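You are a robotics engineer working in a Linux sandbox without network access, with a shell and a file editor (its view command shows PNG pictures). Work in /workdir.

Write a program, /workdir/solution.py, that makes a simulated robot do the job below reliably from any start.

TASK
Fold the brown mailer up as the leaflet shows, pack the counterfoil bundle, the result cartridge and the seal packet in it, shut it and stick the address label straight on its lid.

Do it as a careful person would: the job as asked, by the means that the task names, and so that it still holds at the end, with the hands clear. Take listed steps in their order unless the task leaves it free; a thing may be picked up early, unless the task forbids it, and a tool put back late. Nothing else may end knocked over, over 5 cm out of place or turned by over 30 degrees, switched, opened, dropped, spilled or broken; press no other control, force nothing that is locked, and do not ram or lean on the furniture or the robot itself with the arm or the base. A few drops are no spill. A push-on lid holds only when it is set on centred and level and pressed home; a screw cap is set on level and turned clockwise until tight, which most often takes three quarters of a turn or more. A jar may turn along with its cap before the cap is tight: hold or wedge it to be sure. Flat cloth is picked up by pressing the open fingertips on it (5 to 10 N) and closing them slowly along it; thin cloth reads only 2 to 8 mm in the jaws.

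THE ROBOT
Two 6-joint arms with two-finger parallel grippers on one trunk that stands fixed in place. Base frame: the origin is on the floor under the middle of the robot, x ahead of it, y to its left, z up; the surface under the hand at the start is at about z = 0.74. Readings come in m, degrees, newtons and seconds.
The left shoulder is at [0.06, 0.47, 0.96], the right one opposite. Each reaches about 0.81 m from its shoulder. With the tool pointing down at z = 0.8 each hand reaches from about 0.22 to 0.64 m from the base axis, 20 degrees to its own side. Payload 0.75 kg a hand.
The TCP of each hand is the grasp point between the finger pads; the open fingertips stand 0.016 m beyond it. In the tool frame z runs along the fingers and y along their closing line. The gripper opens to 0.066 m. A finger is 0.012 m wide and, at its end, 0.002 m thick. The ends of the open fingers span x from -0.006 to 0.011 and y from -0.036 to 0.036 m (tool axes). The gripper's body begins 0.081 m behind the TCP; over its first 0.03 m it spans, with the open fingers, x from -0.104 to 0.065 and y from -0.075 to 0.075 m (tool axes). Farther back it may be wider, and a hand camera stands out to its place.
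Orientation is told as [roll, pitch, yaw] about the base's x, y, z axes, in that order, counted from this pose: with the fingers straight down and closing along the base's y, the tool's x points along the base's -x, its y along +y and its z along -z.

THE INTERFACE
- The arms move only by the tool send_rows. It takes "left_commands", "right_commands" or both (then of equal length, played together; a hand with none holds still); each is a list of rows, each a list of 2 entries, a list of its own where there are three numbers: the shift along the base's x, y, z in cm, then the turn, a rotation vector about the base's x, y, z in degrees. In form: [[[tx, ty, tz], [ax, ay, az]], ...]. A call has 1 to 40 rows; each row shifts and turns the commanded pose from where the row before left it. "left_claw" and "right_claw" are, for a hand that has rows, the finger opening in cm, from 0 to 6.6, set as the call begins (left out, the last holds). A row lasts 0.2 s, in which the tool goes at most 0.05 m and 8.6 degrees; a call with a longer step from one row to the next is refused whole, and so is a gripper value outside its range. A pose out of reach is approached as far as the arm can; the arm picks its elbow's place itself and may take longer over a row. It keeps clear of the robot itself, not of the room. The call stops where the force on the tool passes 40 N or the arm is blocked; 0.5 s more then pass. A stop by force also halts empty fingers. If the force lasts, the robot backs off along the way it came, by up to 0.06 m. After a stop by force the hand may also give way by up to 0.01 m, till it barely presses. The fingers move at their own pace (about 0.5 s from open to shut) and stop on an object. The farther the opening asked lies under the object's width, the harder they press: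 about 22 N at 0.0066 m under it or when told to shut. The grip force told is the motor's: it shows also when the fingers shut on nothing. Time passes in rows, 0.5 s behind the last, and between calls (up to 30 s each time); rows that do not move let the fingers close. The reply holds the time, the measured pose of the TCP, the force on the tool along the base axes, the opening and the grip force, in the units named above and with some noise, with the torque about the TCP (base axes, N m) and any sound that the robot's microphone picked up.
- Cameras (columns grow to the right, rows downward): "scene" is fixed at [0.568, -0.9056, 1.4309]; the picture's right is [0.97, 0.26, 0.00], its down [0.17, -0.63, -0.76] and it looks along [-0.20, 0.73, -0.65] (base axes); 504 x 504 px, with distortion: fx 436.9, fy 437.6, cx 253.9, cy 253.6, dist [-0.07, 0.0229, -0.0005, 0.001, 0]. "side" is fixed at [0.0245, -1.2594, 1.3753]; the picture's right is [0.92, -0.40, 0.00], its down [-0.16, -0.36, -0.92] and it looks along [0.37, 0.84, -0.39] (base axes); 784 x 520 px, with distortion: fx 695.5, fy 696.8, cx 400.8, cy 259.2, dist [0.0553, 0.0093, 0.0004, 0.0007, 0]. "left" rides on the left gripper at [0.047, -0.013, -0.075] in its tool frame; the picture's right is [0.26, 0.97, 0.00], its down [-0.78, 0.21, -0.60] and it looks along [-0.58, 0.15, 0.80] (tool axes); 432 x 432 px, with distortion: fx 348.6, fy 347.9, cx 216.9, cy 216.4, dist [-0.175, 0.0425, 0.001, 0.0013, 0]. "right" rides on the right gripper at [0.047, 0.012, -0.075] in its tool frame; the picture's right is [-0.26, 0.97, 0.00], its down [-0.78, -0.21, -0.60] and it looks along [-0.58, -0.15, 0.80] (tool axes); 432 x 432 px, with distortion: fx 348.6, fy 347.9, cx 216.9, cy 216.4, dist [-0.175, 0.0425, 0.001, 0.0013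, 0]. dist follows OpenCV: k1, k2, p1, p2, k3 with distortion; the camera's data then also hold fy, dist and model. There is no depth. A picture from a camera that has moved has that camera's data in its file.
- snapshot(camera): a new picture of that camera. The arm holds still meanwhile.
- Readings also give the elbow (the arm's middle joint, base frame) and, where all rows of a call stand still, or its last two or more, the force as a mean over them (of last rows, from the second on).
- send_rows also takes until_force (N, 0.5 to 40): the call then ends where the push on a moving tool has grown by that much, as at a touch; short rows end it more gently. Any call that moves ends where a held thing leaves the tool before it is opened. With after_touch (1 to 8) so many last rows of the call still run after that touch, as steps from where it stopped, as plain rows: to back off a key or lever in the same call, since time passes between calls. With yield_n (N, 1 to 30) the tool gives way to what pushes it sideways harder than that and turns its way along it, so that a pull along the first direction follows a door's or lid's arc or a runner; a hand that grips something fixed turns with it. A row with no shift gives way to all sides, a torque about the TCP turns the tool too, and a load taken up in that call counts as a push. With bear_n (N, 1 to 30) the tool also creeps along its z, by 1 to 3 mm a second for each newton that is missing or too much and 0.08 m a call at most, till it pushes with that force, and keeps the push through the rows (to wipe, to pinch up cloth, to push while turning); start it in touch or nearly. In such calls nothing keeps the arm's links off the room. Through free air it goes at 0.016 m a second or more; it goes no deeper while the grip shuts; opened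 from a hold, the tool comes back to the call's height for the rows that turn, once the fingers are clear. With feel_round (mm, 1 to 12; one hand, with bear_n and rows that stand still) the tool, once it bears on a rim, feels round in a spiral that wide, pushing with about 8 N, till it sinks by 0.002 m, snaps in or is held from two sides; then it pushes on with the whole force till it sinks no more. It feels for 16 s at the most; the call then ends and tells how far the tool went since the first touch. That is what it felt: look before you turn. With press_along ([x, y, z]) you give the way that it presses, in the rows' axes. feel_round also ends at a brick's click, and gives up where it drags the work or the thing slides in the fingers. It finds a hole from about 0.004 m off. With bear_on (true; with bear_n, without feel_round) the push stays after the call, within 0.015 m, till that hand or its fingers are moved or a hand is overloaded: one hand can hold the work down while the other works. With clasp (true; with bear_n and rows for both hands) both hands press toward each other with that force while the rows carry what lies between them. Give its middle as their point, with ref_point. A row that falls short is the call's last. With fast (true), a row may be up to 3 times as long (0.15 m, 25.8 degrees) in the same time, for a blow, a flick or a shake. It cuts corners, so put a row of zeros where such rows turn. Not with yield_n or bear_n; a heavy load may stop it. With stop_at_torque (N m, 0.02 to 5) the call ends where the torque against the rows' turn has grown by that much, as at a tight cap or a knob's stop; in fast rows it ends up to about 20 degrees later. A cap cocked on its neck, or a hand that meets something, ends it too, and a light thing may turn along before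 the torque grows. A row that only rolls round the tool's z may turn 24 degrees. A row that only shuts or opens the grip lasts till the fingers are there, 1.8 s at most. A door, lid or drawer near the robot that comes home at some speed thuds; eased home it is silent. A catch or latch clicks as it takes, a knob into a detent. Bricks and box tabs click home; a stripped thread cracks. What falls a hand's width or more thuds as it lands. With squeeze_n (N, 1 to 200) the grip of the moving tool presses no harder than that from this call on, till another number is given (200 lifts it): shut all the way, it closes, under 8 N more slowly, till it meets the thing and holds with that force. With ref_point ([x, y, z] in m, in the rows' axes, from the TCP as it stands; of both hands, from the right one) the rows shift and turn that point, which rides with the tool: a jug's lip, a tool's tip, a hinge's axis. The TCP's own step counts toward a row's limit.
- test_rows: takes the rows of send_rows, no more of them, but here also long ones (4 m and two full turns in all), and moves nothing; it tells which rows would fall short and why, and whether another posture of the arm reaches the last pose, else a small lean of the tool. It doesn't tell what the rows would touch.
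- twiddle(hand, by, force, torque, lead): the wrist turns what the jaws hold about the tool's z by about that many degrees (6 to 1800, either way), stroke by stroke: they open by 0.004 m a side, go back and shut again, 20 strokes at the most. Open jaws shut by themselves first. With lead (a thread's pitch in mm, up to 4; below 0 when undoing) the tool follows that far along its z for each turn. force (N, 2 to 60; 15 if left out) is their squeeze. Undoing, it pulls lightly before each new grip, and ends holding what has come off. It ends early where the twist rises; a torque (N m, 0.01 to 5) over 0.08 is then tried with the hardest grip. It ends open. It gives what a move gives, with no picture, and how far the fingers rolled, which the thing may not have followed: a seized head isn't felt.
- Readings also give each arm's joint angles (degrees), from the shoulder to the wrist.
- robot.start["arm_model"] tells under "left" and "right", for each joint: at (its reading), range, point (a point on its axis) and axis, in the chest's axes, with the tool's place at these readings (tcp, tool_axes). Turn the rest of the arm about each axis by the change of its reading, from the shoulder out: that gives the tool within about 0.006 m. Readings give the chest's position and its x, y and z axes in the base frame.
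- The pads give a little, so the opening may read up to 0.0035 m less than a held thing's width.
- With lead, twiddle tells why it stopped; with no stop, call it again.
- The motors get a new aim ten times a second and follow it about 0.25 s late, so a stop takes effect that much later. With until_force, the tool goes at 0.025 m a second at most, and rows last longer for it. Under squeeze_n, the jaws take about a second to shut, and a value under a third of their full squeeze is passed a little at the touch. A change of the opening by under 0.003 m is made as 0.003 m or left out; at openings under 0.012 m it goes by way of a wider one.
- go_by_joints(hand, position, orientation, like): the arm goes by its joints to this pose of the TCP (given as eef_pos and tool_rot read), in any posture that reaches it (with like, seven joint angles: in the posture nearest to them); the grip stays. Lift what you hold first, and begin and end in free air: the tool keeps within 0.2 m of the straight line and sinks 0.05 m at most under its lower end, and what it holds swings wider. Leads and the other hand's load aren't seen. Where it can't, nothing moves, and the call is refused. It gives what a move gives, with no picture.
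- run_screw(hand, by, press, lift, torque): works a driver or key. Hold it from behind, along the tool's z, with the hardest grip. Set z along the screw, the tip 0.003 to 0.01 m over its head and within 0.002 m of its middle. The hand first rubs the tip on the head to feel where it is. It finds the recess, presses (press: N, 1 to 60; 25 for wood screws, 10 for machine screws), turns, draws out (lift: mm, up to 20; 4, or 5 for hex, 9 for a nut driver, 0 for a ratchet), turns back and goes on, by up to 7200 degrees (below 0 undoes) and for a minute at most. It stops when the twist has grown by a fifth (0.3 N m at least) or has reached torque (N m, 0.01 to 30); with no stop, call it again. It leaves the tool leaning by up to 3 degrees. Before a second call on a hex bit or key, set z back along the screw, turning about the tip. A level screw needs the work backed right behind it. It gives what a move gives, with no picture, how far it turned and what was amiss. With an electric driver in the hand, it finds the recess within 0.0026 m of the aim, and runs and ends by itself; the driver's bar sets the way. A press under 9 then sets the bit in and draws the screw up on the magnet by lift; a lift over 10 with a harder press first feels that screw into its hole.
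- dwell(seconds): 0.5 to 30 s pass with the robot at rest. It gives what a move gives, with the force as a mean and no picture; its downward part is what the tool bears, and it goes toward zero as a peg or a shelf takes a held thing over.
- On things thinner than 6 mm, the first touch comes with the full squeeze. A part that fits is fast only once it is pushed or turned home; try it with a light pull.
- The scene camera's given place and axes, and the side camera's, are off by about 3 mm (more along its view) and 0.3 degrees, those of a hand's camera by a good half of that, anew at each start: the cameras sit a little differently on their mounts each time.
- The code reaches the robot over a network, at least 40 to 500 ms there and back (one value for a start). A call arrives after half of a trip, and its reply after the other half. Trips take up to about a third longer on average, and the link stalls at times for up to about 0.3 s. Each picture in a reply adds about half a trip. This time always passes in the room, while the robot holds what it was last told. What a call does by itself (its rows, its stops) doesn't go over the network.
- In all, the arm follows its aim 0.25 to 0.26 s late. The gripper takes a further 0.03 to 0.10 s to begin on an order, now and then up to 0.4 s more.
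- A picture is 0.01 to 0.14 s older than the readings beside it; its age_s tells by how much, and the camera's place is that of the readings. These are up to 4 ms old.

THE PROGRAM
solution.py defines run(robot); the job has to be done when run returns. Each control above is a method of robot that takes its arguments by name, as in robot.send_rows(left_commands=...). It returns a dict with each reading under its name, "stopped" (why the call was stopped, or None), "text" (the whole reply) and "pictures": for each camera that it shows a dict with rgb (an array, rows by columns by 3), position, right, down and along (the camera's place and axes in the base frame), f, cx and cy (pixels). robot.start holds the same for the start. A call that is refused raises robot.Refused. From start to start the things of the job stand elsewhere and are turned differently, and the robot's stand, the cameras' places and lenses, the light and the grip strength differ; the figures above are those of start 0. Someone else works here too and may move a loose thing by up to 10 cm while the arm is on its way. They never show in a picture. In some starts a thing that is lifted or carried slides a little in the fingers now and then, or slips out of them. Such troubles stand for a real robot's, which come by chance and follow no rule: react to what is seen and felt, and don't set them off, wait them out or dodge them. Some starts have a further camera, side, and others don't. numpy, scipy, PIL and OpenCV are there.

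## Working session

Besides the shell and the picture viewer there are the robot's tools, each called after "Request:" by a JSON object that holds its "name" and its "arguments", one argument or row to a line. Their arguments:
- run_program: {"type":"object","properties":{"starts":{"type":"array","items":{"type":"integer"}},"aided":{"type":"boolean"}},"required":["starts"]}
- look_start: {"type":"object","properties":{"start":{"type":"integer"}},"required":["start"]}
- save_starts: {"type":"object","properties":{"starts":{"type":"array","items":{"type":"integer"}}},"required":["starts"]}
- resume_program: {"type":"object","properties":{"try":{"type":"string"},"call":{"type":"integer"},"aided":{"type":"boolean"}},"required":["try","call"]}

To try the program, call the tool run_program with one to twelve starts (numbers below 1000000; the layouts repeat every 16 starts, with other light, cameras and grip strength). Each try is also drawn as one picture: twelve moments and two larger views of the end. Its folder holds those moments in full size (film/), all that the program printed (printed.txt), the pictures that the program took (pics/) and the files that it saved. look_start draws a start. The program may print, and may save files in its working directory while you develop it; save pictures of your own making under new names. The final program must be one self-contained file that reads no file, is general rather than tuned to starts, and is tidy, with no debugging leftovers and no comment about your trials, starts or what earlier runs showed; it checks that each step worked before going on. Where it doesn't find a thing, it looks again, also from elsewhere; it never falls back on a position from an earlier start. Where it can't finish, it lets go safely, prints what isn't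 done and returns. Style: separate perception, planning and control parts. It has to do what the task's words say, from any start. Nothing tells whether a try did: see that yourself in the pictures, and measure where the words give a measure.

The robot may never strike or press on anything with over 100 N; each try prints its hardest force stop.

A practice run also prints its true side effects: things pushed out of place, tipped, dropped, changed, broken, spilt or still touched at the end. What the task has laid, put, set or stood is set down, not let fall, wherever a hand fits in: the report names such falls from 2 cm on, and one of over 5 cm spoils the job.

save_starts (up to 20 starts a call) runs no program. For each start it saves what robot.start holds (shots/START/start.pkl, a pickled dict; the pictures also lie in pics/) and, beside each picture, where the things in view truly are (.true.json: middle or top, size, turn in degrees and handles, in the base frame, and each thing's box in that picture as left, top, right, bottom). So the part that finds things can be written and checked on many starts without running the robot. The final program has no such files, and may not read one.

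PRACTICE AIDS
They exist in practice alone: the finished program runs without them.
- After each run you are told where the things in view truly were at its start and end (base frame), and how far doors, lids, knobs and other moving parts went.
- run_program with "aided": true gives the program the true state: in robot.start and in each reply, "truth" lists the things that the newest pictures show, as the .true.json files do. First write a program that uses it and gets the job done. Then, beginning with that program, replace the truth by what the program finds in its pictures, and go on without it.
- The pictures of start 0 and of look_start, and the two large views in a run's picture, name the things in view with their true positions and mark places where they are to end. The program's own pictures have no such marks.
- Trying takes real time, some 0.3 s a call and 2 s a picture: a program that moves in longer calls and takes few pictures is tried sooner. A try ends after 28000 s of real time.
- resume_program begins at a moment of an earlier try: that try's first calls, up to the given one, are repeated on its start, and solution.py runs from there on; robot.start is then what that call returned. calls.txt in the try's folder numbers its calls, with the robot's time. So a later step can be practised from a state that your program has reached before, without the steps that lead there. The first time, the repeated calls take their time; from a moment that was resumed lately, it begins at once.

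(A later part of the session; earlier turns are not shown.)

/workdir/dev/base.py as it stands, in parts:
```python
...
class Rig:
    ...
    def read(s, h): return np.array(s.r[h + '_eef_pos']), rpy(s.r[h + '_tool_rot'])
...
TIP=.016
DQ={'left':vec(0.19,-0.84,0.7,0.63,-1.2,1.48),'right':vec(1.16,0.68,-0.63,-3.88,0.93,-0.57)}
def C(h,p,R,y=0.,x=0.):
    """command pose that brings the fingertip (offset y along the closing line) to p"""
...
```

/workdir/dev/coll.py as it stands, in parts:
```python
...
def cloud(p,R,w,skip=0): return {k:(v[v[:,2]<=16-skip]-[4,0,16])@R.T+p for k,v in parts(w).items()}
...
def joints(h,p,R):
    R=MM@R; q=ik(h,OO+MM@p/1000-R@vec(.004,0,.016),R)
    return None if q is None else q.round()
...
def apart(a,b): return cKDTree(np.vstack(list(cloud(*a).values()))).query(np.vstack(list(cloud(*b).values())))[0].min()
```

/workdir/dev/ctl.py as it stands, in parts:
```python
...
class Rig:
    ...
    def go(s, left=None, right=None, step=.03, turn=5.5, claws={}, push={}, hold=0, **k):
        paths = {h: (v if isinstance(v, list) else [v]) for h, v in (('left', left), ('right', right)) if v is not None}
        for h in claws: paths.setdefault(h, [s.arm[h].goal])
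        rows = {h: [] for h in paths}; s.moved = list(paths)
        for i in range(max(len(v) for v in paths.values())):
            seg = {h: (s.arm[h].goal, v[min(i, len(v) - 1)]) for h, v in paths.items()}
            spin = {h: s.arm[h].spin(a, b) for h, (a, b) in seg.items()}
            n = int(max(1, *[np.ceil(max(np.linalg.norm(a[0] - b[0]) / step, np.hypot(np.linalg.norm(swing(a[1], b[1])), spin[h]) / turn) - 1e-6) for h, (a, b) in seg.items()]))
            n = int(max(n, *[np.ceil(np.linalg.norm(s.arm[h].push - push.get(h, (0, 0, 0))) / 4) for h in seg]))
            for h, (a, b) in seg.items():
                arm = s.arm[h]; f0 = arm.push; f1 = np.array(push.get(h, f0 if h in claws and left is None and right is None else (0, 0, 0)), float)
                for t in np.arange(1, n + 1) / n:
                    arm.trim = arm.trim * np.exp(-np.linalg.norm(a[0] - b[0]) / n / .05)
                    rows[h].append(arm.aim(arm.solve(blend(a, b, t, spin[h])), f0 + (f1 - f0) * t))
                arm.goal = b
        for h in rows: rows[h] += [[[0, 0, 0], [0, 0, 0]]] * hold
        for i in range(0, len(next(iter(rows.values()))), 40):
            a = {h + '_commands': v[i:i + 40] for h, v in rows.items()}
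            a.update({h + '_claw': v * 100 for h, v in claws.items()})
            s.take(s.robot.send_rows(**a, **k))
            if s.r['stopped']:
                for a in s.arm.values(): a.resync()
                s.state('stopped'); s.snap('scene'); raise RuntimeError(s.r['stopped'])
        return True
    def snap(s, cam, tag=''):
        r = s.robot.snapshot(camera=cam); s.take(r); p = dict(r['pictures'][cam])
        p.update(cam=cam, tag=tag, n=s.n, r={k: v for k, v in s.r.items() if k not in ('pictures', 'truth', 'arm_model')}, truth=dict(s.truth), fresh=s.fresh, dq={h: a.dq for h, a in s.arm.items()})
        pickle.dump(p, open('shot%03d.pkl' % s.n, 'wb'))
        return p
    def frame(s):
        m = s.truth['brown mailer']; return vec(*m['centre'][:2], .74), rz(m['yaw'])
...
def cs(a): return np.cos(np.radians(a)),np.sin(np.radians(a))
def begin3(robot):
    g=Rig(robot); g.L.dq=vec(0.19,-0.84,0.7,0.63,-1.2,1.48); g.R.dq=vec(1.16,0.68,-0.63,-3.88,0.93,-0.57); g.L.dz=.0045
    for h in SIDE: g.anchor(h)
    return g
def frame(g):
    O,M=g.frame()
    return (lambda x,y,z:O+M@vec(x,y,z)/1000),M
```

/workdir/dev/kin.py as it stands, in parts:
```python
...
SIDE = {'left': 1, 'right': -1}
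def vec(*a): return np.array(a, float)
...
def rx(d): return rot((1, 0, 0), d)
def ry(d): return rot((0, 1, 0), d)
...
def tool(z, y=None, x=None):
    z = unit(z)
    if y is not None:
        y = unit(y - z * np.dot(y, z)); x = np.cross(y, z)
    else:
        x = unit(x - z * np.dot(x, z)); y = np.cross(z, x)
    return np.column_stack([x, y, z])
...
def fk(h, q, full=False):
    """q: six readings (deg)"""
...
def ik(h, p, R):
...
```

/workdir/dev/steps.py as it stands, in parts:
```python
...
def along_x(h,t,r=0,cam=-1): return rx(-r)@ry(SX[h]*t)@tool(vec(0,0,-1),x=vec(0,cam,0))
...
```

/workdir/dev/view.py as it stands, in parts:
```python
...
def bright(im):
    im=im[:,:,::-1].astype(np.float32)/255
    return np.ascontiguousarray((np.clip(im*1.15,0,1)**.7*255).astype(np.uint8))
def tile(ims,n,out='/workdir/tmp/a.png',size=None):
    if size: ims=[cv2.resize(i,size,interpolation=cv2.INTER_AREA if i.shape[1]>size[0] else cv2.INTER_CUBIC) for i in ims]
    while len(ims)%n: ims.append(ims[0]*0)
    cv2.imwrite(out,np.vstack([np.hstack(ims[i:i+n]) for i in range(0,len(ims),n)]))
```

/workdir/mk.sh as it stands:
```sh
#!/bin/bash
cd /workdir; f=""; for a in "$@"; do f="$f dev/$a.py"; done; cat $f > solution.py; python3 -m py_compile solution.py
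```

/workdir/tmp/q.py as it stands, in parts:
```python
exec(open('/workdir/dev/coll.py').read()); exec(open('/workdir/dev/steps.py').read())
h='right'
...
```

```bash
cd /workdir; cat dev/e12.py dev/box.py dev/coll.py dev/mock.py dev/view.py; ./lg; ls runs | tail -3; ls runs/$(ls runs | tail -1)
```

```text
def run(robot):
    g=begin3(robot); s=k=Work(g); k.drag(60); st=g.state
    def trial(h,hinge,way,L,R,name,N):
        k.sync(); F=lambda r,z:s.at(hinge+way*r+Z*z,R,way); a=g.arm[h]; t=np.cross(Z,way)
        def rd():
            O,M=g.frame(); p,A=a.tip; p=M.T@(p+A[:,1]*g.off-O)*1000-hinge; f=M.T@a.F; c,n=cs(g.truth[name]['now'])
            return '[r%.1f z%.1f h%.1f F%d,%d]'%(p@way-L*c,p[2],L*n,f@way,f[2])
        s.go(h,[F(L+8,60),F(L+8,12)],claw=66); g.snap(h); z0=-2
        s.go(h,F(L+5,z0),step=.004,push=(0,0,-3)); o=rd(); z0+=s.err(h)[2]
        s.go(h,F(L-2,z0+.3),step=.003,push=-N*way-1*Z); o+=rd()
        z=z0+.3+s.err(h)[2]
        for lift in (3,6,9,12,16,20,25):
            s.go(h,F(np.sqrt(L*L-lift**2)-2,z+lift),step=.0015,push=-N*way); o+=rd()
        s.go(h,F(L+8,z+lift+2)); log(name,N,o,g.truth[name]['now']); s.up(h)
    k.press('right',10,42,along_x('right',45),17); g.snap('scene'); k.go('right',g.R.goal,push=(0,-5,-17))
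    h='left'; a=(h,vec(-25,-51.5,0),vec(0,-1,0),65,along_y(h,10,-11))
    trial(*a,'front wall',18); st('')
    k.up('right',(40,0,50)); k.press('right',70,32,along_x('right',40),12); k.sync()
    if g.truth['front wall']['now']<-4: return
    k.overfold(h,vec(-65,-51.5,0),*a[2:],176,12,12); k.sync()
    h='left'; R=along_y(h,15,0); C=lambda x,y,z:k.at((x,y,z),R,(0,1,0))
    k.go(h,C(-120,-30,100)); k.go(h,C(-120,-30,14)); g.snap('scene'); k.go(h,C(-120,-58,14),step=.006); st('ear back'); k.go(h,C(-120,-66,14),step=.006); st('ear back'); k.go(h,[C(-120,-30,14),C(-120,-30,100)]); st('off')
    k.sync(); k.front_ear('left')
def mirrored(half): return half + [(-x, y) for x, y in half[::-1]]
CARD = {
    'base': (None, (0, 0), (0, 1), mirrored([(88, 51.5), (88, -51.5)])),
    'front': ('base', (0, -51.5), (0, -1), mirrored([(85, -51.5), (85, -116.5), (11, -116.5), (8, -109), (3, -106)])),
    'back': ('base', (0, 51.5), (0, 1), mirrored([(85, 116.5), (85, 51.5)])),
    'lid': ('back', (0, 116.5), (0, 1), mirrored([(77, 216.3), (77, 116.5)])),
    'tuck': ('lid', (0, 216.3), (0, 1), mirrored([(55, 277), (64, 274.5), (70.5, 268), (73, 259), (73, 216.3)])),
}
for k, sx in (('R', 1), ('L', -1)):
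    for name, parent, x, outline in (
            ('fear', 'front', 85, [(85, -54), (129, -54), (133, -58), (133, -98), (106, -114), (85, -114)]),
            ('bear', 'back', 85, [(85, 114), (106, 114), (133, 98), (133, 58), (129, 54), (85, 54)]),
            ('wing', 'lid', 77, [(77, 209.8), (133, 190), (133, 162), (126, 150), (117, 139), (105, 129.5), (92, 123), (77, 119.5)]),
            ('outer', 'base', 88, [(88, 51.5), (153, 51.5), (153, -51.5), (88, -51.5)]),
            ('top', 'outer' + k, 153, [(153, 48), (160, 48), (160, -48), (153, -48)]),
            ('inner', 'top' + k, 160, [(160, 48), (223.5, 46), (223.5, -46), (160, -48)])):
        CARD[name + k] = (parent, (sx * x, 0), (sx, 0), [(sx * a, b) for a, b in outline[::sx]])
def panel_frames(angles):
    out = {}
    for name, (parent, at, way, _) in CARD.items():
        R, t = out[parent] if parent else (np.eye(3), vec(0, 0, 1.5))
        H = rot((way[1], -way[0], 0), angles.get(name, 0)); at = vec(*at, 0)
        out[name] = R @ H, t + R @ (at - H @ at)
    return out
exec(open('/workdir/dev/kin.py').read()); exec(open('/workdir/dev/box.py').read())
def cs(a): return np.cos(np.radians(a)),np.sin(np.radians(a))
def frustum(z0,x0,y0,z1,x1,y1,ds=3):
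    P=[]
    for t in np.linspace(0,1,int(abs(z1-z0)/ds)+2):
        x=np.array(x0)*(1-t)+np.array(x1)*t; y=np.array(y0)*(1-t)+np.array(y1)*t
        X,Y=np.meshgrid(np.linspace(*x,int(abs(x[1]-x[0])/ds)+2),np.linspace(*y,int(abs(y[1]-y[0])/ds)+2)); m=np.ones(X.shape,bool)
        if 0<t<1: m[1:-1,1:-1]=0
        P.append(np.c_[X[m],Y[m],X[m]*0+z0+(z1-z0)*t])
    return np.vstack(P)
def block(x,y,z): return frustum(z[0],x,y,z[1],x,y,4)
FING=np.vstack([frustum(16,(-1,9),(0,2.5),-42,(-26,28),(0,26)),block((-26,28),(0,26),(-42,-62))])
BODY={'rail':block((-15,20),(-75,75),(-62,-95)),'plate':block((-30,35),(-50,50),(-81,-95)),'cam':block((42,67),(-25,25),(-63,-87)),'dummy':block((-110,-72),(-23,23),(-92,-138)),'motor':block((-72,25),(-25,25),(-95,-135)),'wrist':block((-35,35),(-35,35),(-135,-230))}
def parts(w):
    d=dict(BODY); d['f+']=FING+[0,w/2,0]; d['f-']=FING*[1,-1,1]-[0,w/2,0]; return d
def polydist(Q,poly):
    poly=np.array(poly,float); a=poly; b=np.roll(poly,-1,0); e=b-a; d=Q[:,None,:2]-a
    t=np.clip((d*e).sum(2)/(e*e).sum(1),0,1); dist=np.linalg.norm(d-t[...,None]*e,axis=2).min(1)
    with np.errstate(all='ignore'): ins=(((a[:,1]>Q[:,1:2])!=(b[:,1]>Q[:,1:2]))&(Q[:,:1]<a[:,0]+e[:,0]*(Q[:,1:2]-a[:,1])/e[:,1])).sum(1)%2==1
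    return np.hypot(np.where(ins,0,dist),Q[:,2])-1.5
def cloud(p,R,w,skip=0): return {k:(v[v[:,2]<=16-skip]-[4,0,16])@R.T+p for k,v in parts(w).items()}
def clear(p,R,w,ang,skip=12,lim=8):
    """p: tip centre (mm, mailer frame). returns near misses"""
    Fr=panel_frames(ang); out=[]
    for k,P in cloud(p,R,w,skip).items():
        if P[:,2].min()<lim: out.append((P[:,2].min(),k,'table'))
        for n,(A,t) in Fr.items():
            Q=(P-t)@A; Q=Q[abs(Q[:,2])<lim+1.5]
            if len(Q):
                d=polydist(Q,CARD[n][3]).min()
                if d<lim: out.append((d,k,n))
    return sorted(out)
def show(c): return ' '.join('%s/%s:%.0f'%(k,n,d) for d,k,n in c)
MM=rz(-90); OO=vec(.365,0,.74)
def joints(h,p,R):
    R=MM@R; q=ik(h,OO+MM@p/1000-R@vec(.004,0,.016),R)
    return None if q is None else q.round()
from scipy.spatial import cKDTree
def apart(a,b): return cKDTree(np.vstack(list(cloud(*a).values()))).query(np.vstack(list(cloud(*b).values())))[0].min()
import sys,os,pickle,json,glob,runpy,copy
exec(open('/workdir/dev/kin.py').read())
os.makedirs('/workdir/tmp/mock',exist_ok=True); os.chdir('/workdir/tmp/mock'); os.system('rm -f *')
class Robot:
    class Refused(Exception): pass
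    def __init__(s,n=3):
        s.start=pickle.load(open('/workdir/shots/%d/start.pkl'%n,'rb')); s.T=[t for f in glob.glob('/workdir/shots/%d/pics/*.true.json'%n) for t in json.load(open(f))['things']]
        for t in s.T:
            if t['name']=='brown mailer': t['centre'][0]=.365
        s.start['truth']=s.T; s.t=0; s.n=0
        s.p={h:np.array(s.start[h+'_eef_pos']) for h in SIDE}; s.R={h:rpy(s.start[h+'_tool_rot']) for h in SIDE}; s.w={h:.066 for h in SIDE}
    def reply(s):
        r={k:v for k,v in s.start.items() if k!='pictures'}; s.t+=.8; s.n+=1; r.update(text='',stopped=None,time=s.t); r['text']='time'
        for h in SIDE: r.update({h+'_eef_pos':s.p[h],h+'_tool_rot':Rot.from_matrix(s.R[h]@R0).as_euler('xyz',degrees=True),h+'_grip_width':s.w[h]})
        return r
    def send_rows(s,**k):
        for h in SIDE:
            for a,b in k.get(h+'_commands',[]):
                assert np.linalg.norm(a)<=5 and np.linalg.norm(b)<=8.6,(a,b)
                q0=ik(h,s.p[h],s.R[h]); s.p[h]=s.p[h]+np.array(a)/100; s.R[h]=from_rv(b)@s.R[h]; q=ik(h,s.p[h],s.R[h])
                if abs(q-q0).max()>22: print('fast joint',s.n,h,q0.round(),q.round())
            s.w[h]=k.get(h+'_claw',s.w[h]*100)/100
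        s.t+=.2*max(len(k.get(h+'_commands',[])) for h in SIDE)
        return s.reply()
    def go_by_joints(s,hand,position,orientation,**k): s.p[hand]=np.array(position); s.R[hand]=rpy(orientation); return s.reply()
    def dwell(s,seconds): s.t+=seconds; return s.reply()
    def snapshot(s,camera): s.n+=1; return {'pictures':{camera:s.start['pictures'][camera]},'truth':s.T}
r=Robot(); runpy.run_path('/workdir/solution.py')['run'](r); print('mock ok',r.n,'calls',round(r.t),'s')
import sys,glob,pickle,cv2,numpy as np
def shots(run):
    d=glob.glob('/workdir/runs/%03d_*'%int(run))[0]
    return [pickle.load(open(f,'rb')) for f in sorted(glob.glob(d+'/shot*.pkl'))]
def bright(im):
    im=im[:,:,::-1].astype(np.float32)/255
    return np.ascontiguousarray((np.clip(im*1.15,0,1)**.7*255).astype(np.uint8))
def tile(ims,n,out='/workdir/tmp/a.png',size=None):
    if size: ims=[cv2.resize(i,size,interpolation=cv2.INTER_AREA if i.shape[1]>size[0] else cv2.INTER_CUBIC) for i in ims]
    while len(ims)%n: ims.append(ims[0]*0)
    cv2.imwrite(out,np.vstack([np.hstack(ims[i:i+n]) for i in range(0,len(ims),n)]))
front wall 18 [r7.2 z-0.4 h0.0 F5,14][r-2.3 z0.2 h-0.0 F13,3][r-2.2 z2.9 h2.7 F8,-5][r-2.3 z5.4 h5.6 F8,-4][r-2.2 z7.3 h7.4 F8,-6][r-2.4 z10.8 h9.3 F8,-6][r-1.1 z14.1 h12.7 F9,-5][r-1.4 z18.3 h16.4 F8,-5][r-1.8 z24.5 h22.2 F9,-5] 3.4
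25  |L -23,-131,118 e-1,-3,0 F1,1,-2 w66 | fw=3 box=393,0,741,-90
31 18 |L -67,-113,11 e-2,0,-2 F-2,-6,-5 w66 | fw=10 lbe=1 lfe=1 lwt=1 rwt=1 box=383,-57,742,-88
32 40 |L -67,-110,29 e-1,-7,-5 F-2,-7,-5 w66 | bw=4 fw=18 low=1 row=1 box=385,-57,745,-88 tilt=4
33 70 |L -65,-93,49 e3,-13,-3 F-6,-8,2 w66 | bw=0 fw=50 box=389,-59,742,-88 tilt=0
34 85 |L -62,-78,54 e5,-14,-1 F-8,-8,1 w66 | fw=65 box=389,-59,741,-88
35 top |L -60,-16,26 e9,-10,19 F-19,-16,28 w66 | fw=146 lfe=-20 low=0 rfe=-20 row=0 box=389,-60,741,-88
37 rest |L -68,-96,98 e0,-1,-2 F1,1,-4 w66 | fw=74 lfe=-11 rfe=-11
41 ear back |L -121,-58,14 e-1,0,0 F6,4,-3 w66 | liw=1
42 ear back |L -122,-64,14 e-2,2,0 F5,5,-3 w66 | fw=68 lfe=-15 box=389,-60,742,-88
43 off |L -123,-30,99 e-3,0,-1 F1,0,-3 w66 | lfe=-11 box=389,-60,741,-88
44 by ear |L -121,-65,14 e1,2,1 F-1,1,7 w51 | fw=48 lfe=-7 box=389,-60,742,-87
45 ear 45 |L -118,-29,12 e-1,1,0 F1,-1,2 w50 | fw=58 box=389,-60,741,-87
46 ear 90 |L -93,-16,10 e-1,-2,-2 F-4,-3,2 w50 | fw=78 lfe=-6
47 ear 135 |L -68,-25,11 e-1,0,-1 F-4,-3,2 w50 | fw=74 lfe=-7 rfe=-7
48 ear 175 |L -56,-47,11 e0,-1,-1 F6,5,-4 w50 | 
51 rest |L -118,-21,90 e-1,0,-2 F2,0,-4 w50 | 
022_start3
023_start3
024_start3
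calls.txt
film
film.png
log.txt
pics
printed.txt
shot011.pkl
shot014.pkl
shot040.pkl
shot049.pkl
solution.py
```

View /workdir/start0/pics/000_scene.png

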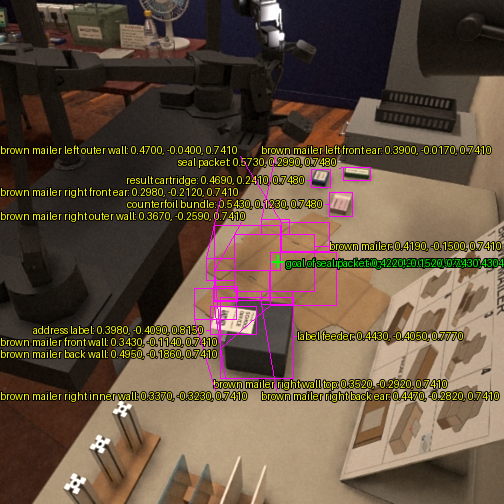

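```bash
cd /workdir
sed -n 22,32p runs/024_start3/calls.txt | cut -c1-250; ls runs/024_start3/film
```

```text
22 31.7 s send_rows
23 33.1 s send_rows
24 34.7 s send_rows
25 36.3 s send_rows
26 38.5 s send_rows
27 39.5 s send_rows
28 41.3 s send_rows
29 42.5 s send_rows
30 45.7 s send_rows
31 47.5 s send_rows
32 49.3 s send_rows
00_0s.png
01_6s.png
02_16s.png
03_21s.png
04_27s.png
05_39s.png
06_46s.png
07_57s.png
08_61s.png
09_67s.png
10_73s.png
11_76s.png
```

View /workdir/runs/024_start3/film.png

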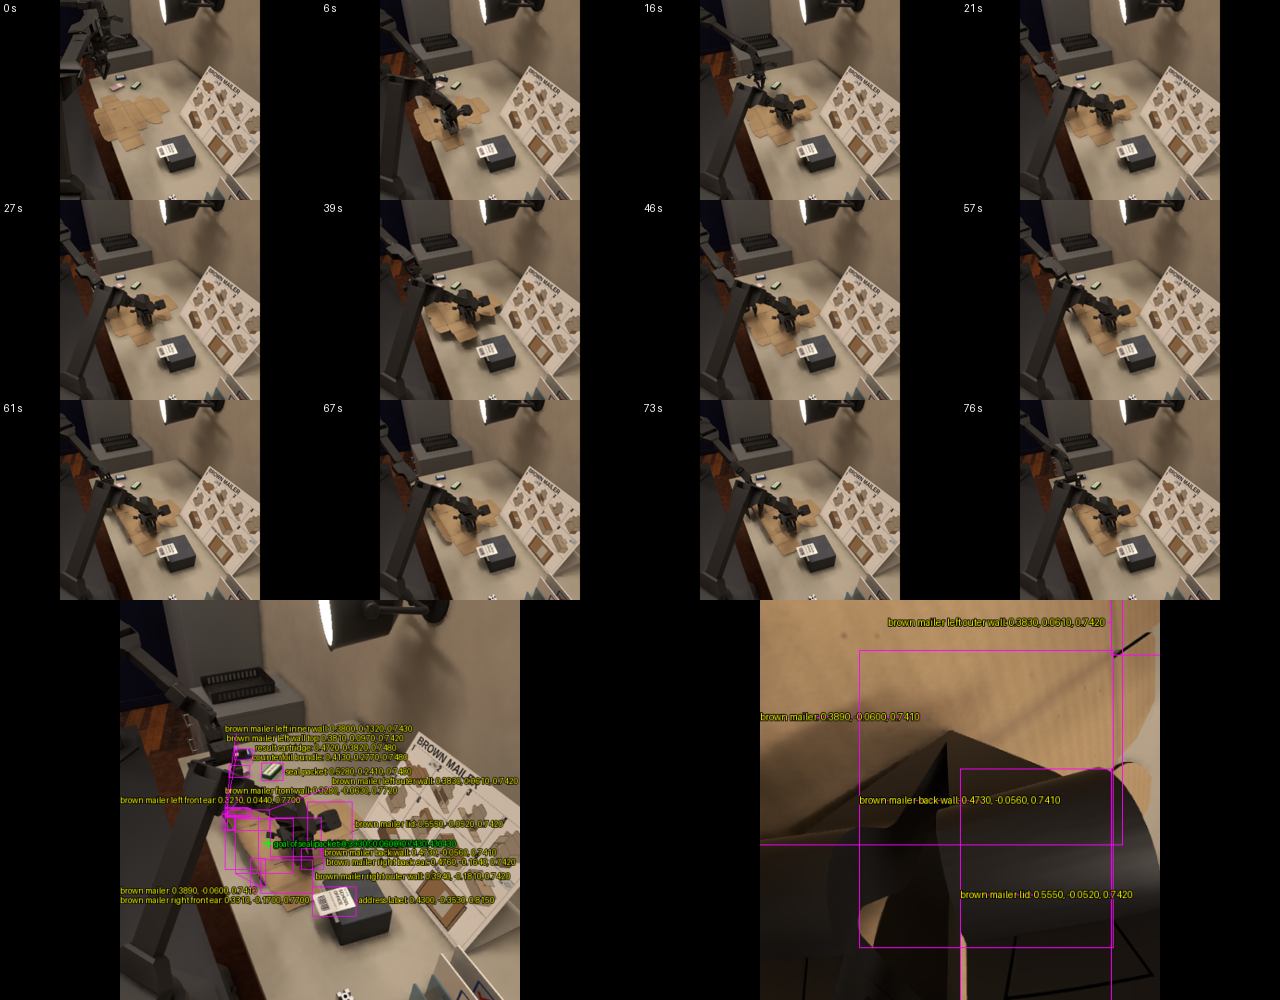

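```bash
cd /workdir; python3 -c "
import sys; sys.path.insert(0,'dev')
from view import *
a=[bright(cv2.imread('runs/024_start3/film/'+f)[:,:,::-1])[130:400,40:340] for f in ('04_27s.png','05_39s.png')]
tile(a,2,size=(540,486))"
```

```text
(no output)
```

View /workdir/tmp/a.png

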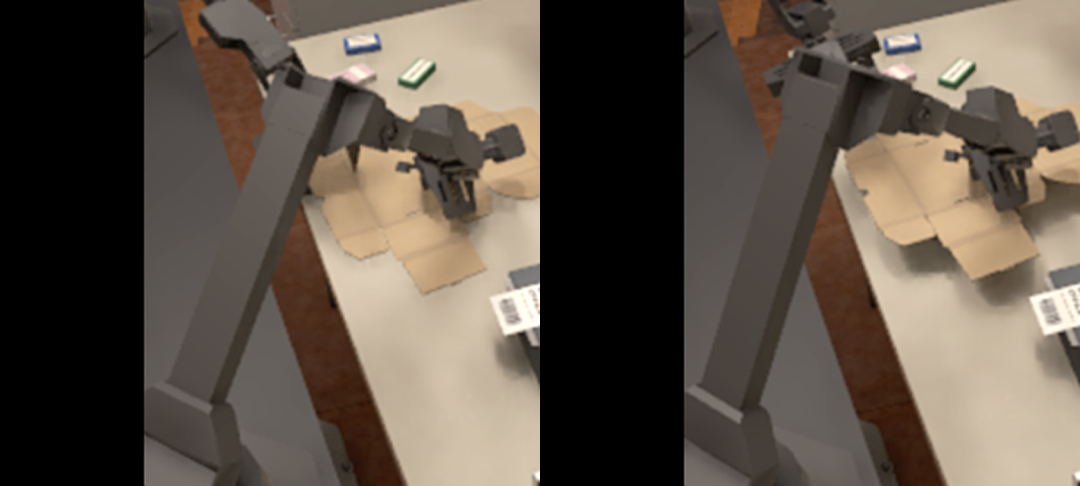

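```bash
cd /workdir; python3 -c "
exec(open('dev/coll.py').read()); exec(open('dev/steps.py').read())
s=pickle.load(open('shots/3/start.pkl','rb')); m=s['arm_model']['right']; print([j['range'] for j in m['joints']] if 'joints' in m else m)
OO[0]=.39
for r in (10,0,-10,-15,-20,-30,-40):
  print(r,' | '.join('%4d %3d %4d'%tuple(joints('right',vec(88,0,50+t),along_x('right',t,r))[3:]) for t in (-10,0,10,20,30,40,50,60)))
"; grep -h "press(" dev/e1[01].py | cut -c1-220
```

```text
{'at': [61.28, 21.64, 0.0, 57.68, 0.09, 101.59, 60.97], 'range': [[-175.0, 175.0], [-104.0, 70.0], [0.0, 0.0], [2.0, 178.0], [-175.0, 175.0], [-105.0, 126.0], [-175.0, 175.0]], 'point': [[0.06, -0.47, -0.048], [0.06, -0.47, 0.0], [0.06, -0.47, 0.0], [0.1398, -0.3244, 0.2569], [0.2342, -0.1521, 0.294], [0.2814, -0.0659, 0.3125], [0.2805, -0.0673, 0.2078]], 'axis': [[0.0, 0.0, 1.0], [-0.877, 0.4805, 0.0], [0.0, 0.0, 0.0], [-0.877, 0.4805, 0.0], [0.4722, 0.8618, 0.1854], [-0.8771, 0.4803, 0.0015], [-0.0089, -0.0132, -0.9999]], 'slides': [False, False, False, False, False, False, False], 'tcp': [0.2797, -0.0686, 0.1128], 'tool_axes': [[-1.0, -0.0049, 0.0082], [-0.005, 0.9999, -0.0132], [-0.0081, -0.0132, -0.9999]]}
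10    1  84   47 |    7  73   43 |   16  63   37 |   26  56   27 |   40  50   14 |   55  48   -1 |   72  49  -16 |   86  53  -30
0   -6  74   54 |    0  62   49 |    9  52   41 |   21  43   29 |   39  38   11 |   59  37  -10 |   78  41  -29 |   92  48  -44
-10  -15  65   63 |  -10  52   58 |   -1  41   49 |   14  31   34 |   38  26    8 |   68  27  -23 |   89  34  -46 |  101  45  -59
-15  -21  61   68 |  -16  48   64 |   -9  36   56 |    7  25   39 |   39  19    6 |   76  22  -33 |   97  32  -56 |  106  43  -68
-20  -27  58   74 |  -24  45   71 |  -18  32   65 |   -4  20   49 |   40  13    3 |   89  18  -48 |  106  30  -68 |  112  43  -77
-30  -40  54   89 |  -41  41   90 |  -44  27   90 |  -48  13   92 |  171   1 -131 |  133  15  -96 |  128  29  -95 |  124  43  -95
-40  -53  54  104 |  -60  41  109 |  -73  29  119 |  -98  19  141 | -149  15 -173 |  168  22 -135 |  147  34 -120 |  135  46 -113
    k.press('right',60,20,along_x('right',45))
    k.press('right',70,32,along_x('right',40)); g.snap('scene')
    k.up('right',(40,0,100)); k.press('left',-55,25,along_x('left',20)); k.sync()
```

```bash
cd /workdir; python3 - <<'E'
import re
s=open('dev/ctl.py').read()
s=s.replace("""            n = int(max(n, *[np.ceil(np.linalg.norm(s.arm[h].push - push.get(h, (0, 0, 0))) / 4) for h in seg]))
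""","""            want = {h: np.array(b[2] if len(b) > 2 else push.get(h, s.arm[h].push if left is None and right is None else (0, 0, 0)), float) for h, (a, b) in seg.items()}
            n = int(max(n, *[np.ceil(np.linalg.norm(s.arm[h].push - want[h]) / 4) for h in seg]))
""").replace("f1 = np.array(push.get(h, f0 if h in claws and left is None and right is None else (0, 0, 0)), float)","f1 = want[h]").replace("arm.goal = b\n","arm.goal = b[:2]\n")
s=s.replace("def frame(g):\n    O,M=g.frame()\n    return (lambda x,y,z:O+M@vec(x,y,z)/1000),M\n","")
s+='''
class Tape:
    def __init__(s, robot, run=None, n=0):
        import glob
        s.robot = robot; s.Refused = robot.Refused; s.old = []; s.f = open('tape.pkl', 'wb')
        if run and robot.start.get('time', 1) > 0:
            f = open(glob.glob('/workdir/runs/%03d_*/tape.pkl' % run)[0], 'rb'); s.old = [pickle.load(f) for i in range(n + 1)]
        s.start = s.keep(s.old.pop(0) if s.old else dict(robot.start))
    def keep(s, r): pickle.dump(r, s.f); s.f.flush(); return r
    def __getattr__(s, name):
        def call(**k):
            if len(s.old) == 1: open('log.txt', 'w')
            return s.keep(s.old.pop(0) if s.old else getattr(s.robot, name)(**k))
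        return call
'''
open('dev/ctl.py','w').write(s)
s=open('dev/mock.py').read()
s=s.replace("exec(open('/workdir/dev/kin.py').read())","exec(open('/workdir/dev/coll.py').read())")
s=s.replace("        s.t+=.2*max","""        d=apart(*[((s.p[h]+s.R[h]@vec(.004,0,.016))*1000,s.R[h],s.w[h]*1000) for h in SIDE]) if np.linalg.norm(s.p['left']-s.p['right'])<.25 else 99
        if d<15: print('hands near',s.n,round(d))
        s.t+=.2*max""")
open('dev/mock.py','w').write(s)
s=open('dev/coll.py').read()
s=s.replace("query(np.vstack(list(cloud(*b).values())))[0].min()","query(np.vstack(list(cloud(*b).values()))[::3],distance_upper_bound=30)[0].min()").replace("OO=vec(.365","OO=vec(.39")
open('dev/coll.py','w').write(s)
E
cat > dev/steps.py <<'E'
SX={'right':1,'left':-1}; OTHER={'right':'left','left':'right'}
def along_y(h,t,r=0): return rx(-r)@ry(SX[h]*t)@tool(vec(0,0,-1),x=vec(SX[h],0,0))
def along_x(h,t,r=0,cam=-1): return rx(-r)@ry(SX[h]*t)@tool(vec(0,0,-1),x=vec(0,cam,0))
X,Y,Z=np.eye(3)
def dirv(a): return vec(*cs(a))
def side_chain(a,knee,b=63.5,under=1.5):
    return vec(88,1.5)+65*dirv(a)+7*dirv(a+knee/2)+b*dirv(a+knee)+under*dirv(a+knee-90)
class Work:
    def __init__(s,g): s.g=g; s.sync(); s.st=g.state
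    def sync(s): s.O,s.M=s.g.frame()
    def at(s,p,R,side=None,w=66,f=(0,0,0)):
        p=vec(*p); s.g.off=0
        if side is not None: s.g.off=np.sign(R[:,1]@side)*w/2000; p=p-R[:,1]*s.g.off*1000
        return s.O+s.M@p/1000,s.M@R,s.M@vec(*f)
    def by(s,h,d,f=(0,0,0)): p,R=s.g.arm[h].goal; return p+s.M@vec(*d)/1000,R,s.M@vec(*f)
    def err(s,h): a=s.g.arm[h]; return s.M.T@(a.tip[0]-a.goal[0])*1000
    def go(s,h,path,claw=None,**k): s.g.go(**{h:path},claws={} if claw is None else {h:claw/1000},**k)
    def claw(s,h,w,**k): s.g.go(claws={h:w/1000},**k)
    def drag(s,dy):
        g=s.g; B=lambda y,z,f=0:{h:s.at((100*SX[h],y,z),along_x(h,22),f=-f*Z) for h in SIDE}
        g.go(**B(0,50),claws={'left':.012,'right':.012},turn=8); g.go(**B(0,14),step=.015); g.go(**B(0,5,5),step=.004)
        g.go(**B(dy,5,5),step=.008); g.go(**B(dy,90)); s.sync()
    def press(s,h,x,y,R,f=13,w=50):
        s.go(h,[s.at((x,y,110),R),s.at((x,y,12),R)],claw=w); s.go(h,s.at((x,y,5),R,f=-f*Z),step=.003)
    def up(s,h,d=(0,0,110)): s.go(h,[s.by(h,2*Z),s.by(h,12*Z),s.by(h,d)])
    def scoop(s,h,hinge,way,L,R,N=11,lift=28):
        F=lambda r,z,f=0*Z:s.at(hinge+way*r+Z*z,R,way,f=f)
        s.go(h,[F(L+8,80),F(L+8,12)],claw=66); z=-2
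        s.go(h,F(L+5,z,-3*Z),step=.004); z+=s.err(h)[2]+.3
        s.go(h,F(L-2,z,-N*way-Z),step=.003); z+=s.err(h)[2]; s.st('in')
        s.go(h,[F(np.sqrt(L*L-d*d)-2,z+d,-N*way) for d in np.linspace(0,lift,5)[1:]],step=.002); s.st('lift')
        s.go(h,F(L+10,z+lift+2)); s.st('off')
    def overfold(s,h,hinge,way,L,R,top,lean,N=3):
        F=lambda r,z,f=0*Z:s.at(hinge+way*r+Z*z,R,way,f=f)
        def tip(a,N=0):
            c,n=cs(a); d=np.interp(a,(10,90),(7,12)); b=cs(max(a,90-lean)); return F(L*c+1.5*n-d*b[0],max(0,1.5+L*n-1.5*c-d*b[1]),-way*N*max(c,0))
        s.go(h,[F(L+10,12),F(L+8,1)]+[tip(a,N) for a in (10,18,28,40,55,70,85)],step=.006)
        s.go(h,[tip(a) for a in np.linspace(97,top,8)],step=.012); s.st('top')
        s.go(h,[tip(a) for a in np.linspace(top-15,65,6)],step=.02); s.up(h,way*10+Z*50); s.st('rest')
    def ear(s,h,sy):
        a=(h,vec(85*SX[h],74*sy,0),vec(SX[h],0,0),48)
        s.sync(); s.scoop(*a,along_x(h,12)); s.sync(); s.overfold(*a,along_x(h,25),176,25)
    def start_side(s,h,top=55):
        way=X*SX[h]; s.sync(); s.scoop(h,vec(88*SX[h],-20,0),way,135.5,along_x(h,12),lift=50)
        R=along_x(h,25); F=lambda p,f=0:s.at((SX[h]*p[0],-20,max(p[1],1)),R,way,f=-f*way); s.sync()
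        s.go(h,[F((233,12)),F((230,1))]+[F(side_chain(a,.8*a)-9*dirv(max(65,1.8*a)),2) for a in np.linspace(4,top,8)],step=.008); s.st('side')
        s.go(h,[F(side_chain(a,.8*a)-9*dirv(max(65,1.8*a))) for a in (top-10,top-20)]+[F((235,70)),F((235,130))]); s.st('rest')
    def on_ear(s,h,sy,a,R,f=0,u=33,v=36):
        c,n=cs(a); return s.at((SX[h]*85,sy*(51.5+v*c-u*n),1.5+v*n+u*c),R,f=f*vec(0,-sy*np.sin(np.radians(2*a))*.7,-a/90))
E
cat > dev/e13.py <<'E'
def flat_stage(s):
    g=s.g; s.drag(60)
    for h in SIDE:
        o=OTHER[h]; s.go(h,s.at((150*SX[h],0,130),along_x(h,12)),claw=66); s.sync(); s.press(o,30*SX[o],0,along_y(o,25)); g.snap('scene')
        s.ear(h,1); s.ear(h,-1); s.start_side(h); s.up(o,(0,0,130))
def run(robot):
    g=begin3(Tape(robot)); s=Work(g); st=g.state; flat_stage(s); g.snap('scene'); s.sync()
    PL=lambda a,f=0,**k:s.on_ear('left',-1,a,along_x('left',0,-12*a/90,1),f,**k); PR=lambda a,f=0,**k:s.on_ear('right',1,a,along_x('right',0,-35*a/90),f,**k)
    g.go(left=[PL(0,u=130),PL(0)],right=[PR(0,u=130),PR(0)],claws={h:.04 for h in SIDE}); st('at ears')
    g.go(claws={h:0 for h in SIDE},squeeze_n=12); st('pinched')
    for a in (15,30,45,60,75,90,96):
        g.go(left=[PL(a-7,5),PL(a,5)],right=[PR(a-7,5),PR(a,5)],step=.004); st(a)
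    for c in ('scene','left','right'): g.snap(c)
E
./mk.sh kin ctl steps e13; python3 dev/mock.py 2>&1 | tail
```

```text
hands near 17 12
hands near 47 11
hands near 55 12
hands near 56 1
mock ok 80 calls 192 s
```

```bash
cd /workdir; python3 - <<'E'
s=open('dev/mock.py').read()
s=s.replace("d=apart(*[((s.p[h]+s.R[h]@vec(.004,0,.016))*1000,s.R[h],s.w[h]*1000) for h in SIDE])","T={h:fk(h,ik(h,s.p[h],s.R[h])+DQ[h]) for h in SIDE}; d=apart(*[((p+R@vec(.004,0,.016))*1000,R,s.w[h]*1000) for h,(p,R) in T.items()])")
s=s.replace("class Robot:","DQ={'left':vec(0.19,-0.84,0.7,0.63,-1.2,1.48),'right':vec(1.16,0.68,-0.63,-3.88,0.93,-0.57)}\nclass Robot:")
open('dev/mock.py','w').write(s)
E
sed -i 's/s.press(o,30\*SX/s.press(o,40*SX/' dev/e13.py; ./mk.sh kin ctl steps e13; python3 dev/mock.py 2>&1 | tail
```

```text
hands near 26 10
hands near 56 11
mock ok 80 calls 192 s
```

Request:
{"name": "run_program", "arguments": {
  "starts": [3],
  "aided": true
}}

```text
start 3: the program ran to its end; ended at 173 s after 80 calls; force stops 0; side effects: returns box right back ear is still touched; picture: runs/025_start3/film.png
truly, at the start (base frame, m): brown mailer middle [0.337, -0.001, 0.741], turned -89.0 degrees; counterfoil bundle middle [0.413, 0.277, 0.748], turned 15.0 degrees; brown mailer inside top [0.341, -0.001, 0.743], turned -89.0 degrees; result cartridge middle [0.472, 0.382, 0.748], turned -10.0 degrees; seal packet middle [0.528, 0.241, 0.748], turned 38.0 degrees; address label middle [0.43, -0.353, 0.815], turned -99.0 degrees; brown mailer left inner wall middle [0.334, 0.191, 0.741], turned to -0.0 degrees (shut 90.0, open 0.0); brown mailer right front ear middle [0.255, -0.11, 0.741], turned to -0.0 degrees (shut 90.0, open 0.0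); brown mailer front wall middle [0.253, -0.002, 0.741], turned to -0.0 degrees (shut 90.0, open 0.0); brown mailer right outer wall middle [0.338, -0.122, 0.741], turned to -0.0 degrees (shut 90.0, open 0.0); brown mailer left wall top middle [0.335, 0.156, 0.741], turned to -0.0 degrees (shut 90.0, open 0.0); brown mailer right wall top middle [0.338, -0.158, 0.741], turned to -0.0 degrees (shut 90.0, open 0.0); brown mailer right inner wall middle [0.339, -0.193, 0.741], turned to -0.0 degrees (shut 90.0, open 0.0); brown mailer right back ear middle [0.42, -0.108, 0.741], turned to 0.0 degrees (shut 90.0, open 0.0); brown mailer left outer wall middle [0.335, 0.12, 0.741], turned to -0.0 degrees (shut 90.0, open 0.0); brown mailer left back ear middle [0.418, 0.107, 0.741], turned to 0.0 degrees (shut 90.0, open 0.0)
truly, at the end (base frame, m): brown mailer middle [0.328, -0.008, 0.742], turned -90.0 degrees; counterfoil bundle middle [0.413, 0.277, 0.748], turned 15.0 degrees; brown mailer inside top [0.332, -0.008, 0.743], turned -90.0 degrees; result cartridge middle [0.472, 0.382, 0.748], turned -10.0 degrees; seal packet middle [0.528, 0.241, 0.748], turned 38.0 degrees; address label middle [0.43, -0.353, 0.815], turned -99.0 degrees; brown mailer right back ear middle [0.411, -0.093, 0.764], turned to 90.9 degrees (shut 90.0, open 0.0); brown mailer left back ear middle [0.411, 0.077, 0.764], turned to 88.0 degrees (shut 90.0, open 0.0); brown mailer left outer wall middle [0.329, 0.113, 0.742], turned to -0.0 degrees (shut 90.0, open 0.0); brown mailer left wall top middle [0.329, 0.149, 0.742], turned to 3.6 degrees (shut 90.0, open 0.0); brown mailer right lid wing middle [0.494, -0.109, 0.742], turned to 0.0 degrees (shut 90.0, open 0.0); brown mailer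 back wall middle [0.413, -0.008, 0.741], turned to 0.0 degrees (shut 90.0, open 0.0); brown mailer right outer wall middle [0.328, -0.126, 0.756], turned to 26.1 degrees (shut 90.0, open 0.0); brown mailer right wall top middle [0.328, -0.158, 0.772], turned to 9.6 degrees (shut 90.0, open 0.0); brown mailer left inner wall middle [0.329, 0.184, 0.743], turned to -1.1 degrees (shut 90.0, open 0.0); brown mailer lid middle [0.495, -0.009, 0.741], turned to 0.0 degrees (shut 90.0, open 0.0)
truly, parts that move: brown mailer left inner wall turns from 90 (shut) to 0 (open) degrees: -0 at the start, -1.4 to 14.9 on the way, -1.1 at the end; brown mailer right front ear turns from 90 (shut) to 0 (open) degrees: -0 at the start, -0 to 172 on the way, 89.3 at the end; brown mailer front wall turns from 90 (shut) to 0 (open) degrees: -0 at the start, -0 to 1.9 on the way, 1.9 at the end; brown mailer right outer wall turns from 90 (shut) to 0 (open) degrees: -0 at the start, -0 to 61.9 on the way, 26.1 at the end; brown mailer left wall top turns from 90 (shut) to 0 (open) degrees: -0 at the start, -0 to 19.5 on the way, 3.6 at the end; brown mailer right wall top turns from 90 (shut) to 0 (open) degrees: -0 at the start, -0 to 23.8 on the way, 9.6 at the end; brown mailer right inner wall turns from 90 (shut) to 0 (open) degrees: -0 at the start, -1.2 to 14.4 on the way, 1.2 at the end; brown mailer right back ear turns from 90 (shut) to 0 (open) degrees: 0 at the start, 0 to 172 on the way, 90.9 at the end
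```

```bash
cd /workdir; ./lg
```

```text
14 in |L -129,72,1 e2,-1,1 F-13,-7,2 w66 | box=390,1,741,-89
15 lift |L -105,62,34 e18,-9,7 F0,0,-4 w66 | lbe=7 box=391,1,741,-90
16 off |L -144,70,31 e0,1,0 F5,7,-3 w66 | 
18 top |L -52,76,8 e-3,2,2 F-6,-5,4 w66 | lbe=172
20 rest |L -114,74,84 e-2,0,-1 F5,6,-3 w66 | lbe=88
23 in |L -132,-74,0 e-1,0,0 F-15,-6,3 w66 | 
24 lift |L -110,-76,34 e13,-2,7 F0,1,-3 w66 | lfe=3 box=391,0,741,-90
25 off |L -144,-74,30 e0,0,0 F5,4,-3 w66 | 
27 top |L -52,-74,5 e-1,0,-1 F-4,-3,1 w66 | lfe=12 box=392,-1,741,-89
29 rest |L -115,-73,83 e-1,0,-2 F4,3,-3 w66 | 
32 in |L -222,-25,0 e-1,0,0 F-12,-8,4 w66 | box=393,-1,741,-90
33 lift |L -205,-24,54 e7,1,4 F-3,0,-3 w66 | liw=15 low=8 lwt=20 box=393,-2,741,-90
34 off |L -234,-25,52 e0,0,0 F2,5,-2 w66 | liw=-1 low=0 lwt=3
35 side |L -119,-21,116 e1,-2,0 F-3,-5,0 w66 | 
36 rest |L -235,-21,129 e0,-1,-1 F2,1,-4 w66 | 
44 in |R 132,71,-1 e0,0,0 F12,-8,2 w66 | lwt=4 box=394,-2,741,-89
45 lift |R 117,71,36 e-7,3,9 F3,2,-2 w66 | rbe=48 box=395,-2,741,-88
46 off |R 147,67,30 e1,0,0 F-3,6,-3 w66 | rbe=20
48 top |R 51,76,7 e2,2,2 F8,-8,6 w66 | rbe=172
50 rest |R 115,75,85 e3,0,0 F-5,7,-3 w66 | rbe=88
53 in |R 130,-74,1 e-1,0,1 F13,-5,3 w66 | 
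54 lift |R 115,-71,37 e-8,1,9 F5,-2,1 w66 | rfe=49 box=395,-2,741,-89
55 off |R 144,-71,32 e0,1,1 F-5,4,-2 w66 | rfe=20
57 top |R 51,-74,8 e2,0,3 F11,-6,11 w66 | rfe=172
59 rest |R 114,-74,85 e1,0,0 F-5,3,-2 w66 | rfe=89
62 in |R 223,-20,0 e1,0,0 F12,-7,4 w66 | 
63 lift |R 204,-24,55 e-7,1,6 F3,-1,-4 w66 | riw=14 row=6 rwt=24 box=396,-2,741,-88
64 off |R 233,-25,52 e0,0,1 F-3,6,-4 w66 | riw=-1 row=0 rwt=6
65 side |R 120,-19,116 e0,1,0 F5,-4,0 w66 | riw=10 row=62 rwt=21
66 rest |R 239,-19,130 e4,2,0 F0,1,-3 w66 | riw=1 rwt=10
69 at ears |L -86,-87,35 e-1,1,1 F0,2,2 w40 |R 85,86,34 e0,-1,0 F1,1,2 w40 | row=27
70 pinched |L -87,-88,33 e-2,-1,-2 F-1,-1,1 w0 |R 86,85,29 e1,-2,-5 F-1,0,2 w2 | rbe=90 box=396,-2,742,-88
71 15 |L -84,-69,43 e-1,3,1 F0,0,-3 w0 |R 85,85,40 e0,-3,-2 F-7,8,-2 w2 | bw=2 box=388,-1,747,-89 tilt=3
72 30 |L -85,-42,49 e-2,6,1 F0,0,-3 w0 |R 85,81,43 e1,-6,-5 F-7,7,-2 w2 | bw=6 fw=2 row=26 box=376,-2,746,-89
73 45 |L -87,-16,48 e-3,5,-2 F-5,-2,1 w0 |R 84,82,44 e1,-8,-6 F-5,6,-3 w2 | box=362,-3,746,-89
74 60 |L -91,7,46 e-4,3,-3 F-4,-3,2 w0 |R 83,82,42 e1,-7,-7 F-6,5,-2 w2 | rbe=91 box=350,-5,745,-89
75 75 |L -92,27,40 e-4,0,-5 F-5,-3,2 w0 |R 84,82,39 e2,-5,-6 F-6,4,-2 w2 | rbe=90 box=339,-6,743,-89 tilt=2
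76 90 |L -93,40,32 e-3,-2,-5 F-3,-2,1 w0 |R 82,85,34 e4,0,-4 F-2,2,3 w2 | bw=5 box=332,-8,741,-90 tilt=0
77 96 |L -92,48,28 e-1,-2,-5 F-1,0,2 w0 |R 83,88,30 e4,2,-3 F-2,2,9 w2 | bw=0 box=328,-8,742,-90
```

```bash
cd /workdir; python3 - <<'E'
s=open('dev/steps.py').read()
a=s.index("    def scoop"); b=s.index("    def overfold")
s=s[:a]+'''    def scoop(s,h,hinge,way,L,R,N=12,lift=22):
        F=lambda r,z,f=0*Z:s.at(hinge+way*r+Z*z,R,way,f=f)
        for attempt in range(3):
            s.go(h,[F(L+8,40 if attempt else 80),F(L+8,12)],claw=66); z=-2
            s.go(h,F(L+5,z,-3*Z),step=.004); z+=s.err(h)[2]+.3; z0=z
            s.go(h,F(L-2,z,-N*way-Z),step=.003); z+=s.err(h)[2]; r=s.err(h)@way
            s.go(h,[F(np.sqrt(L*L-d*d)-2,z+d,-N*way) for d in (1,2,3,4,5,6,*np.linspace(8,lift,8))],step=.003)
            e=s.err(h)@way-r; s.st('lift z%.1f %.1f r%.1f e%.1f'%(z0,z,r,e))
            s.go(h,F(L+10,z+lift+2)); N+=2
            if e>-7: break
'''+s[b:]
s=s.replace("s.go(h,[F(L+10,12),F(L+8,1)]+[tip(a,N)","s.go(h,[F(L+10,12),F(L+8,-1,-Z)]+[tip(a,N)").replace("for a in (10,18,28,40","for a in (7,18,28,40")
s=s.replace("F((230,1))]","F((230,-1))]").replace("max(p[1],1))","max(p[1],-1))").replace("np.linspace(4,top,8)","(2,*np.linspace(5,top,8))").replace("lift=50","lift=65")
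open('dev/steps.py','w').write(s)
E
./mk.sh kin ctl steps e13
```

```text
(no output)
```

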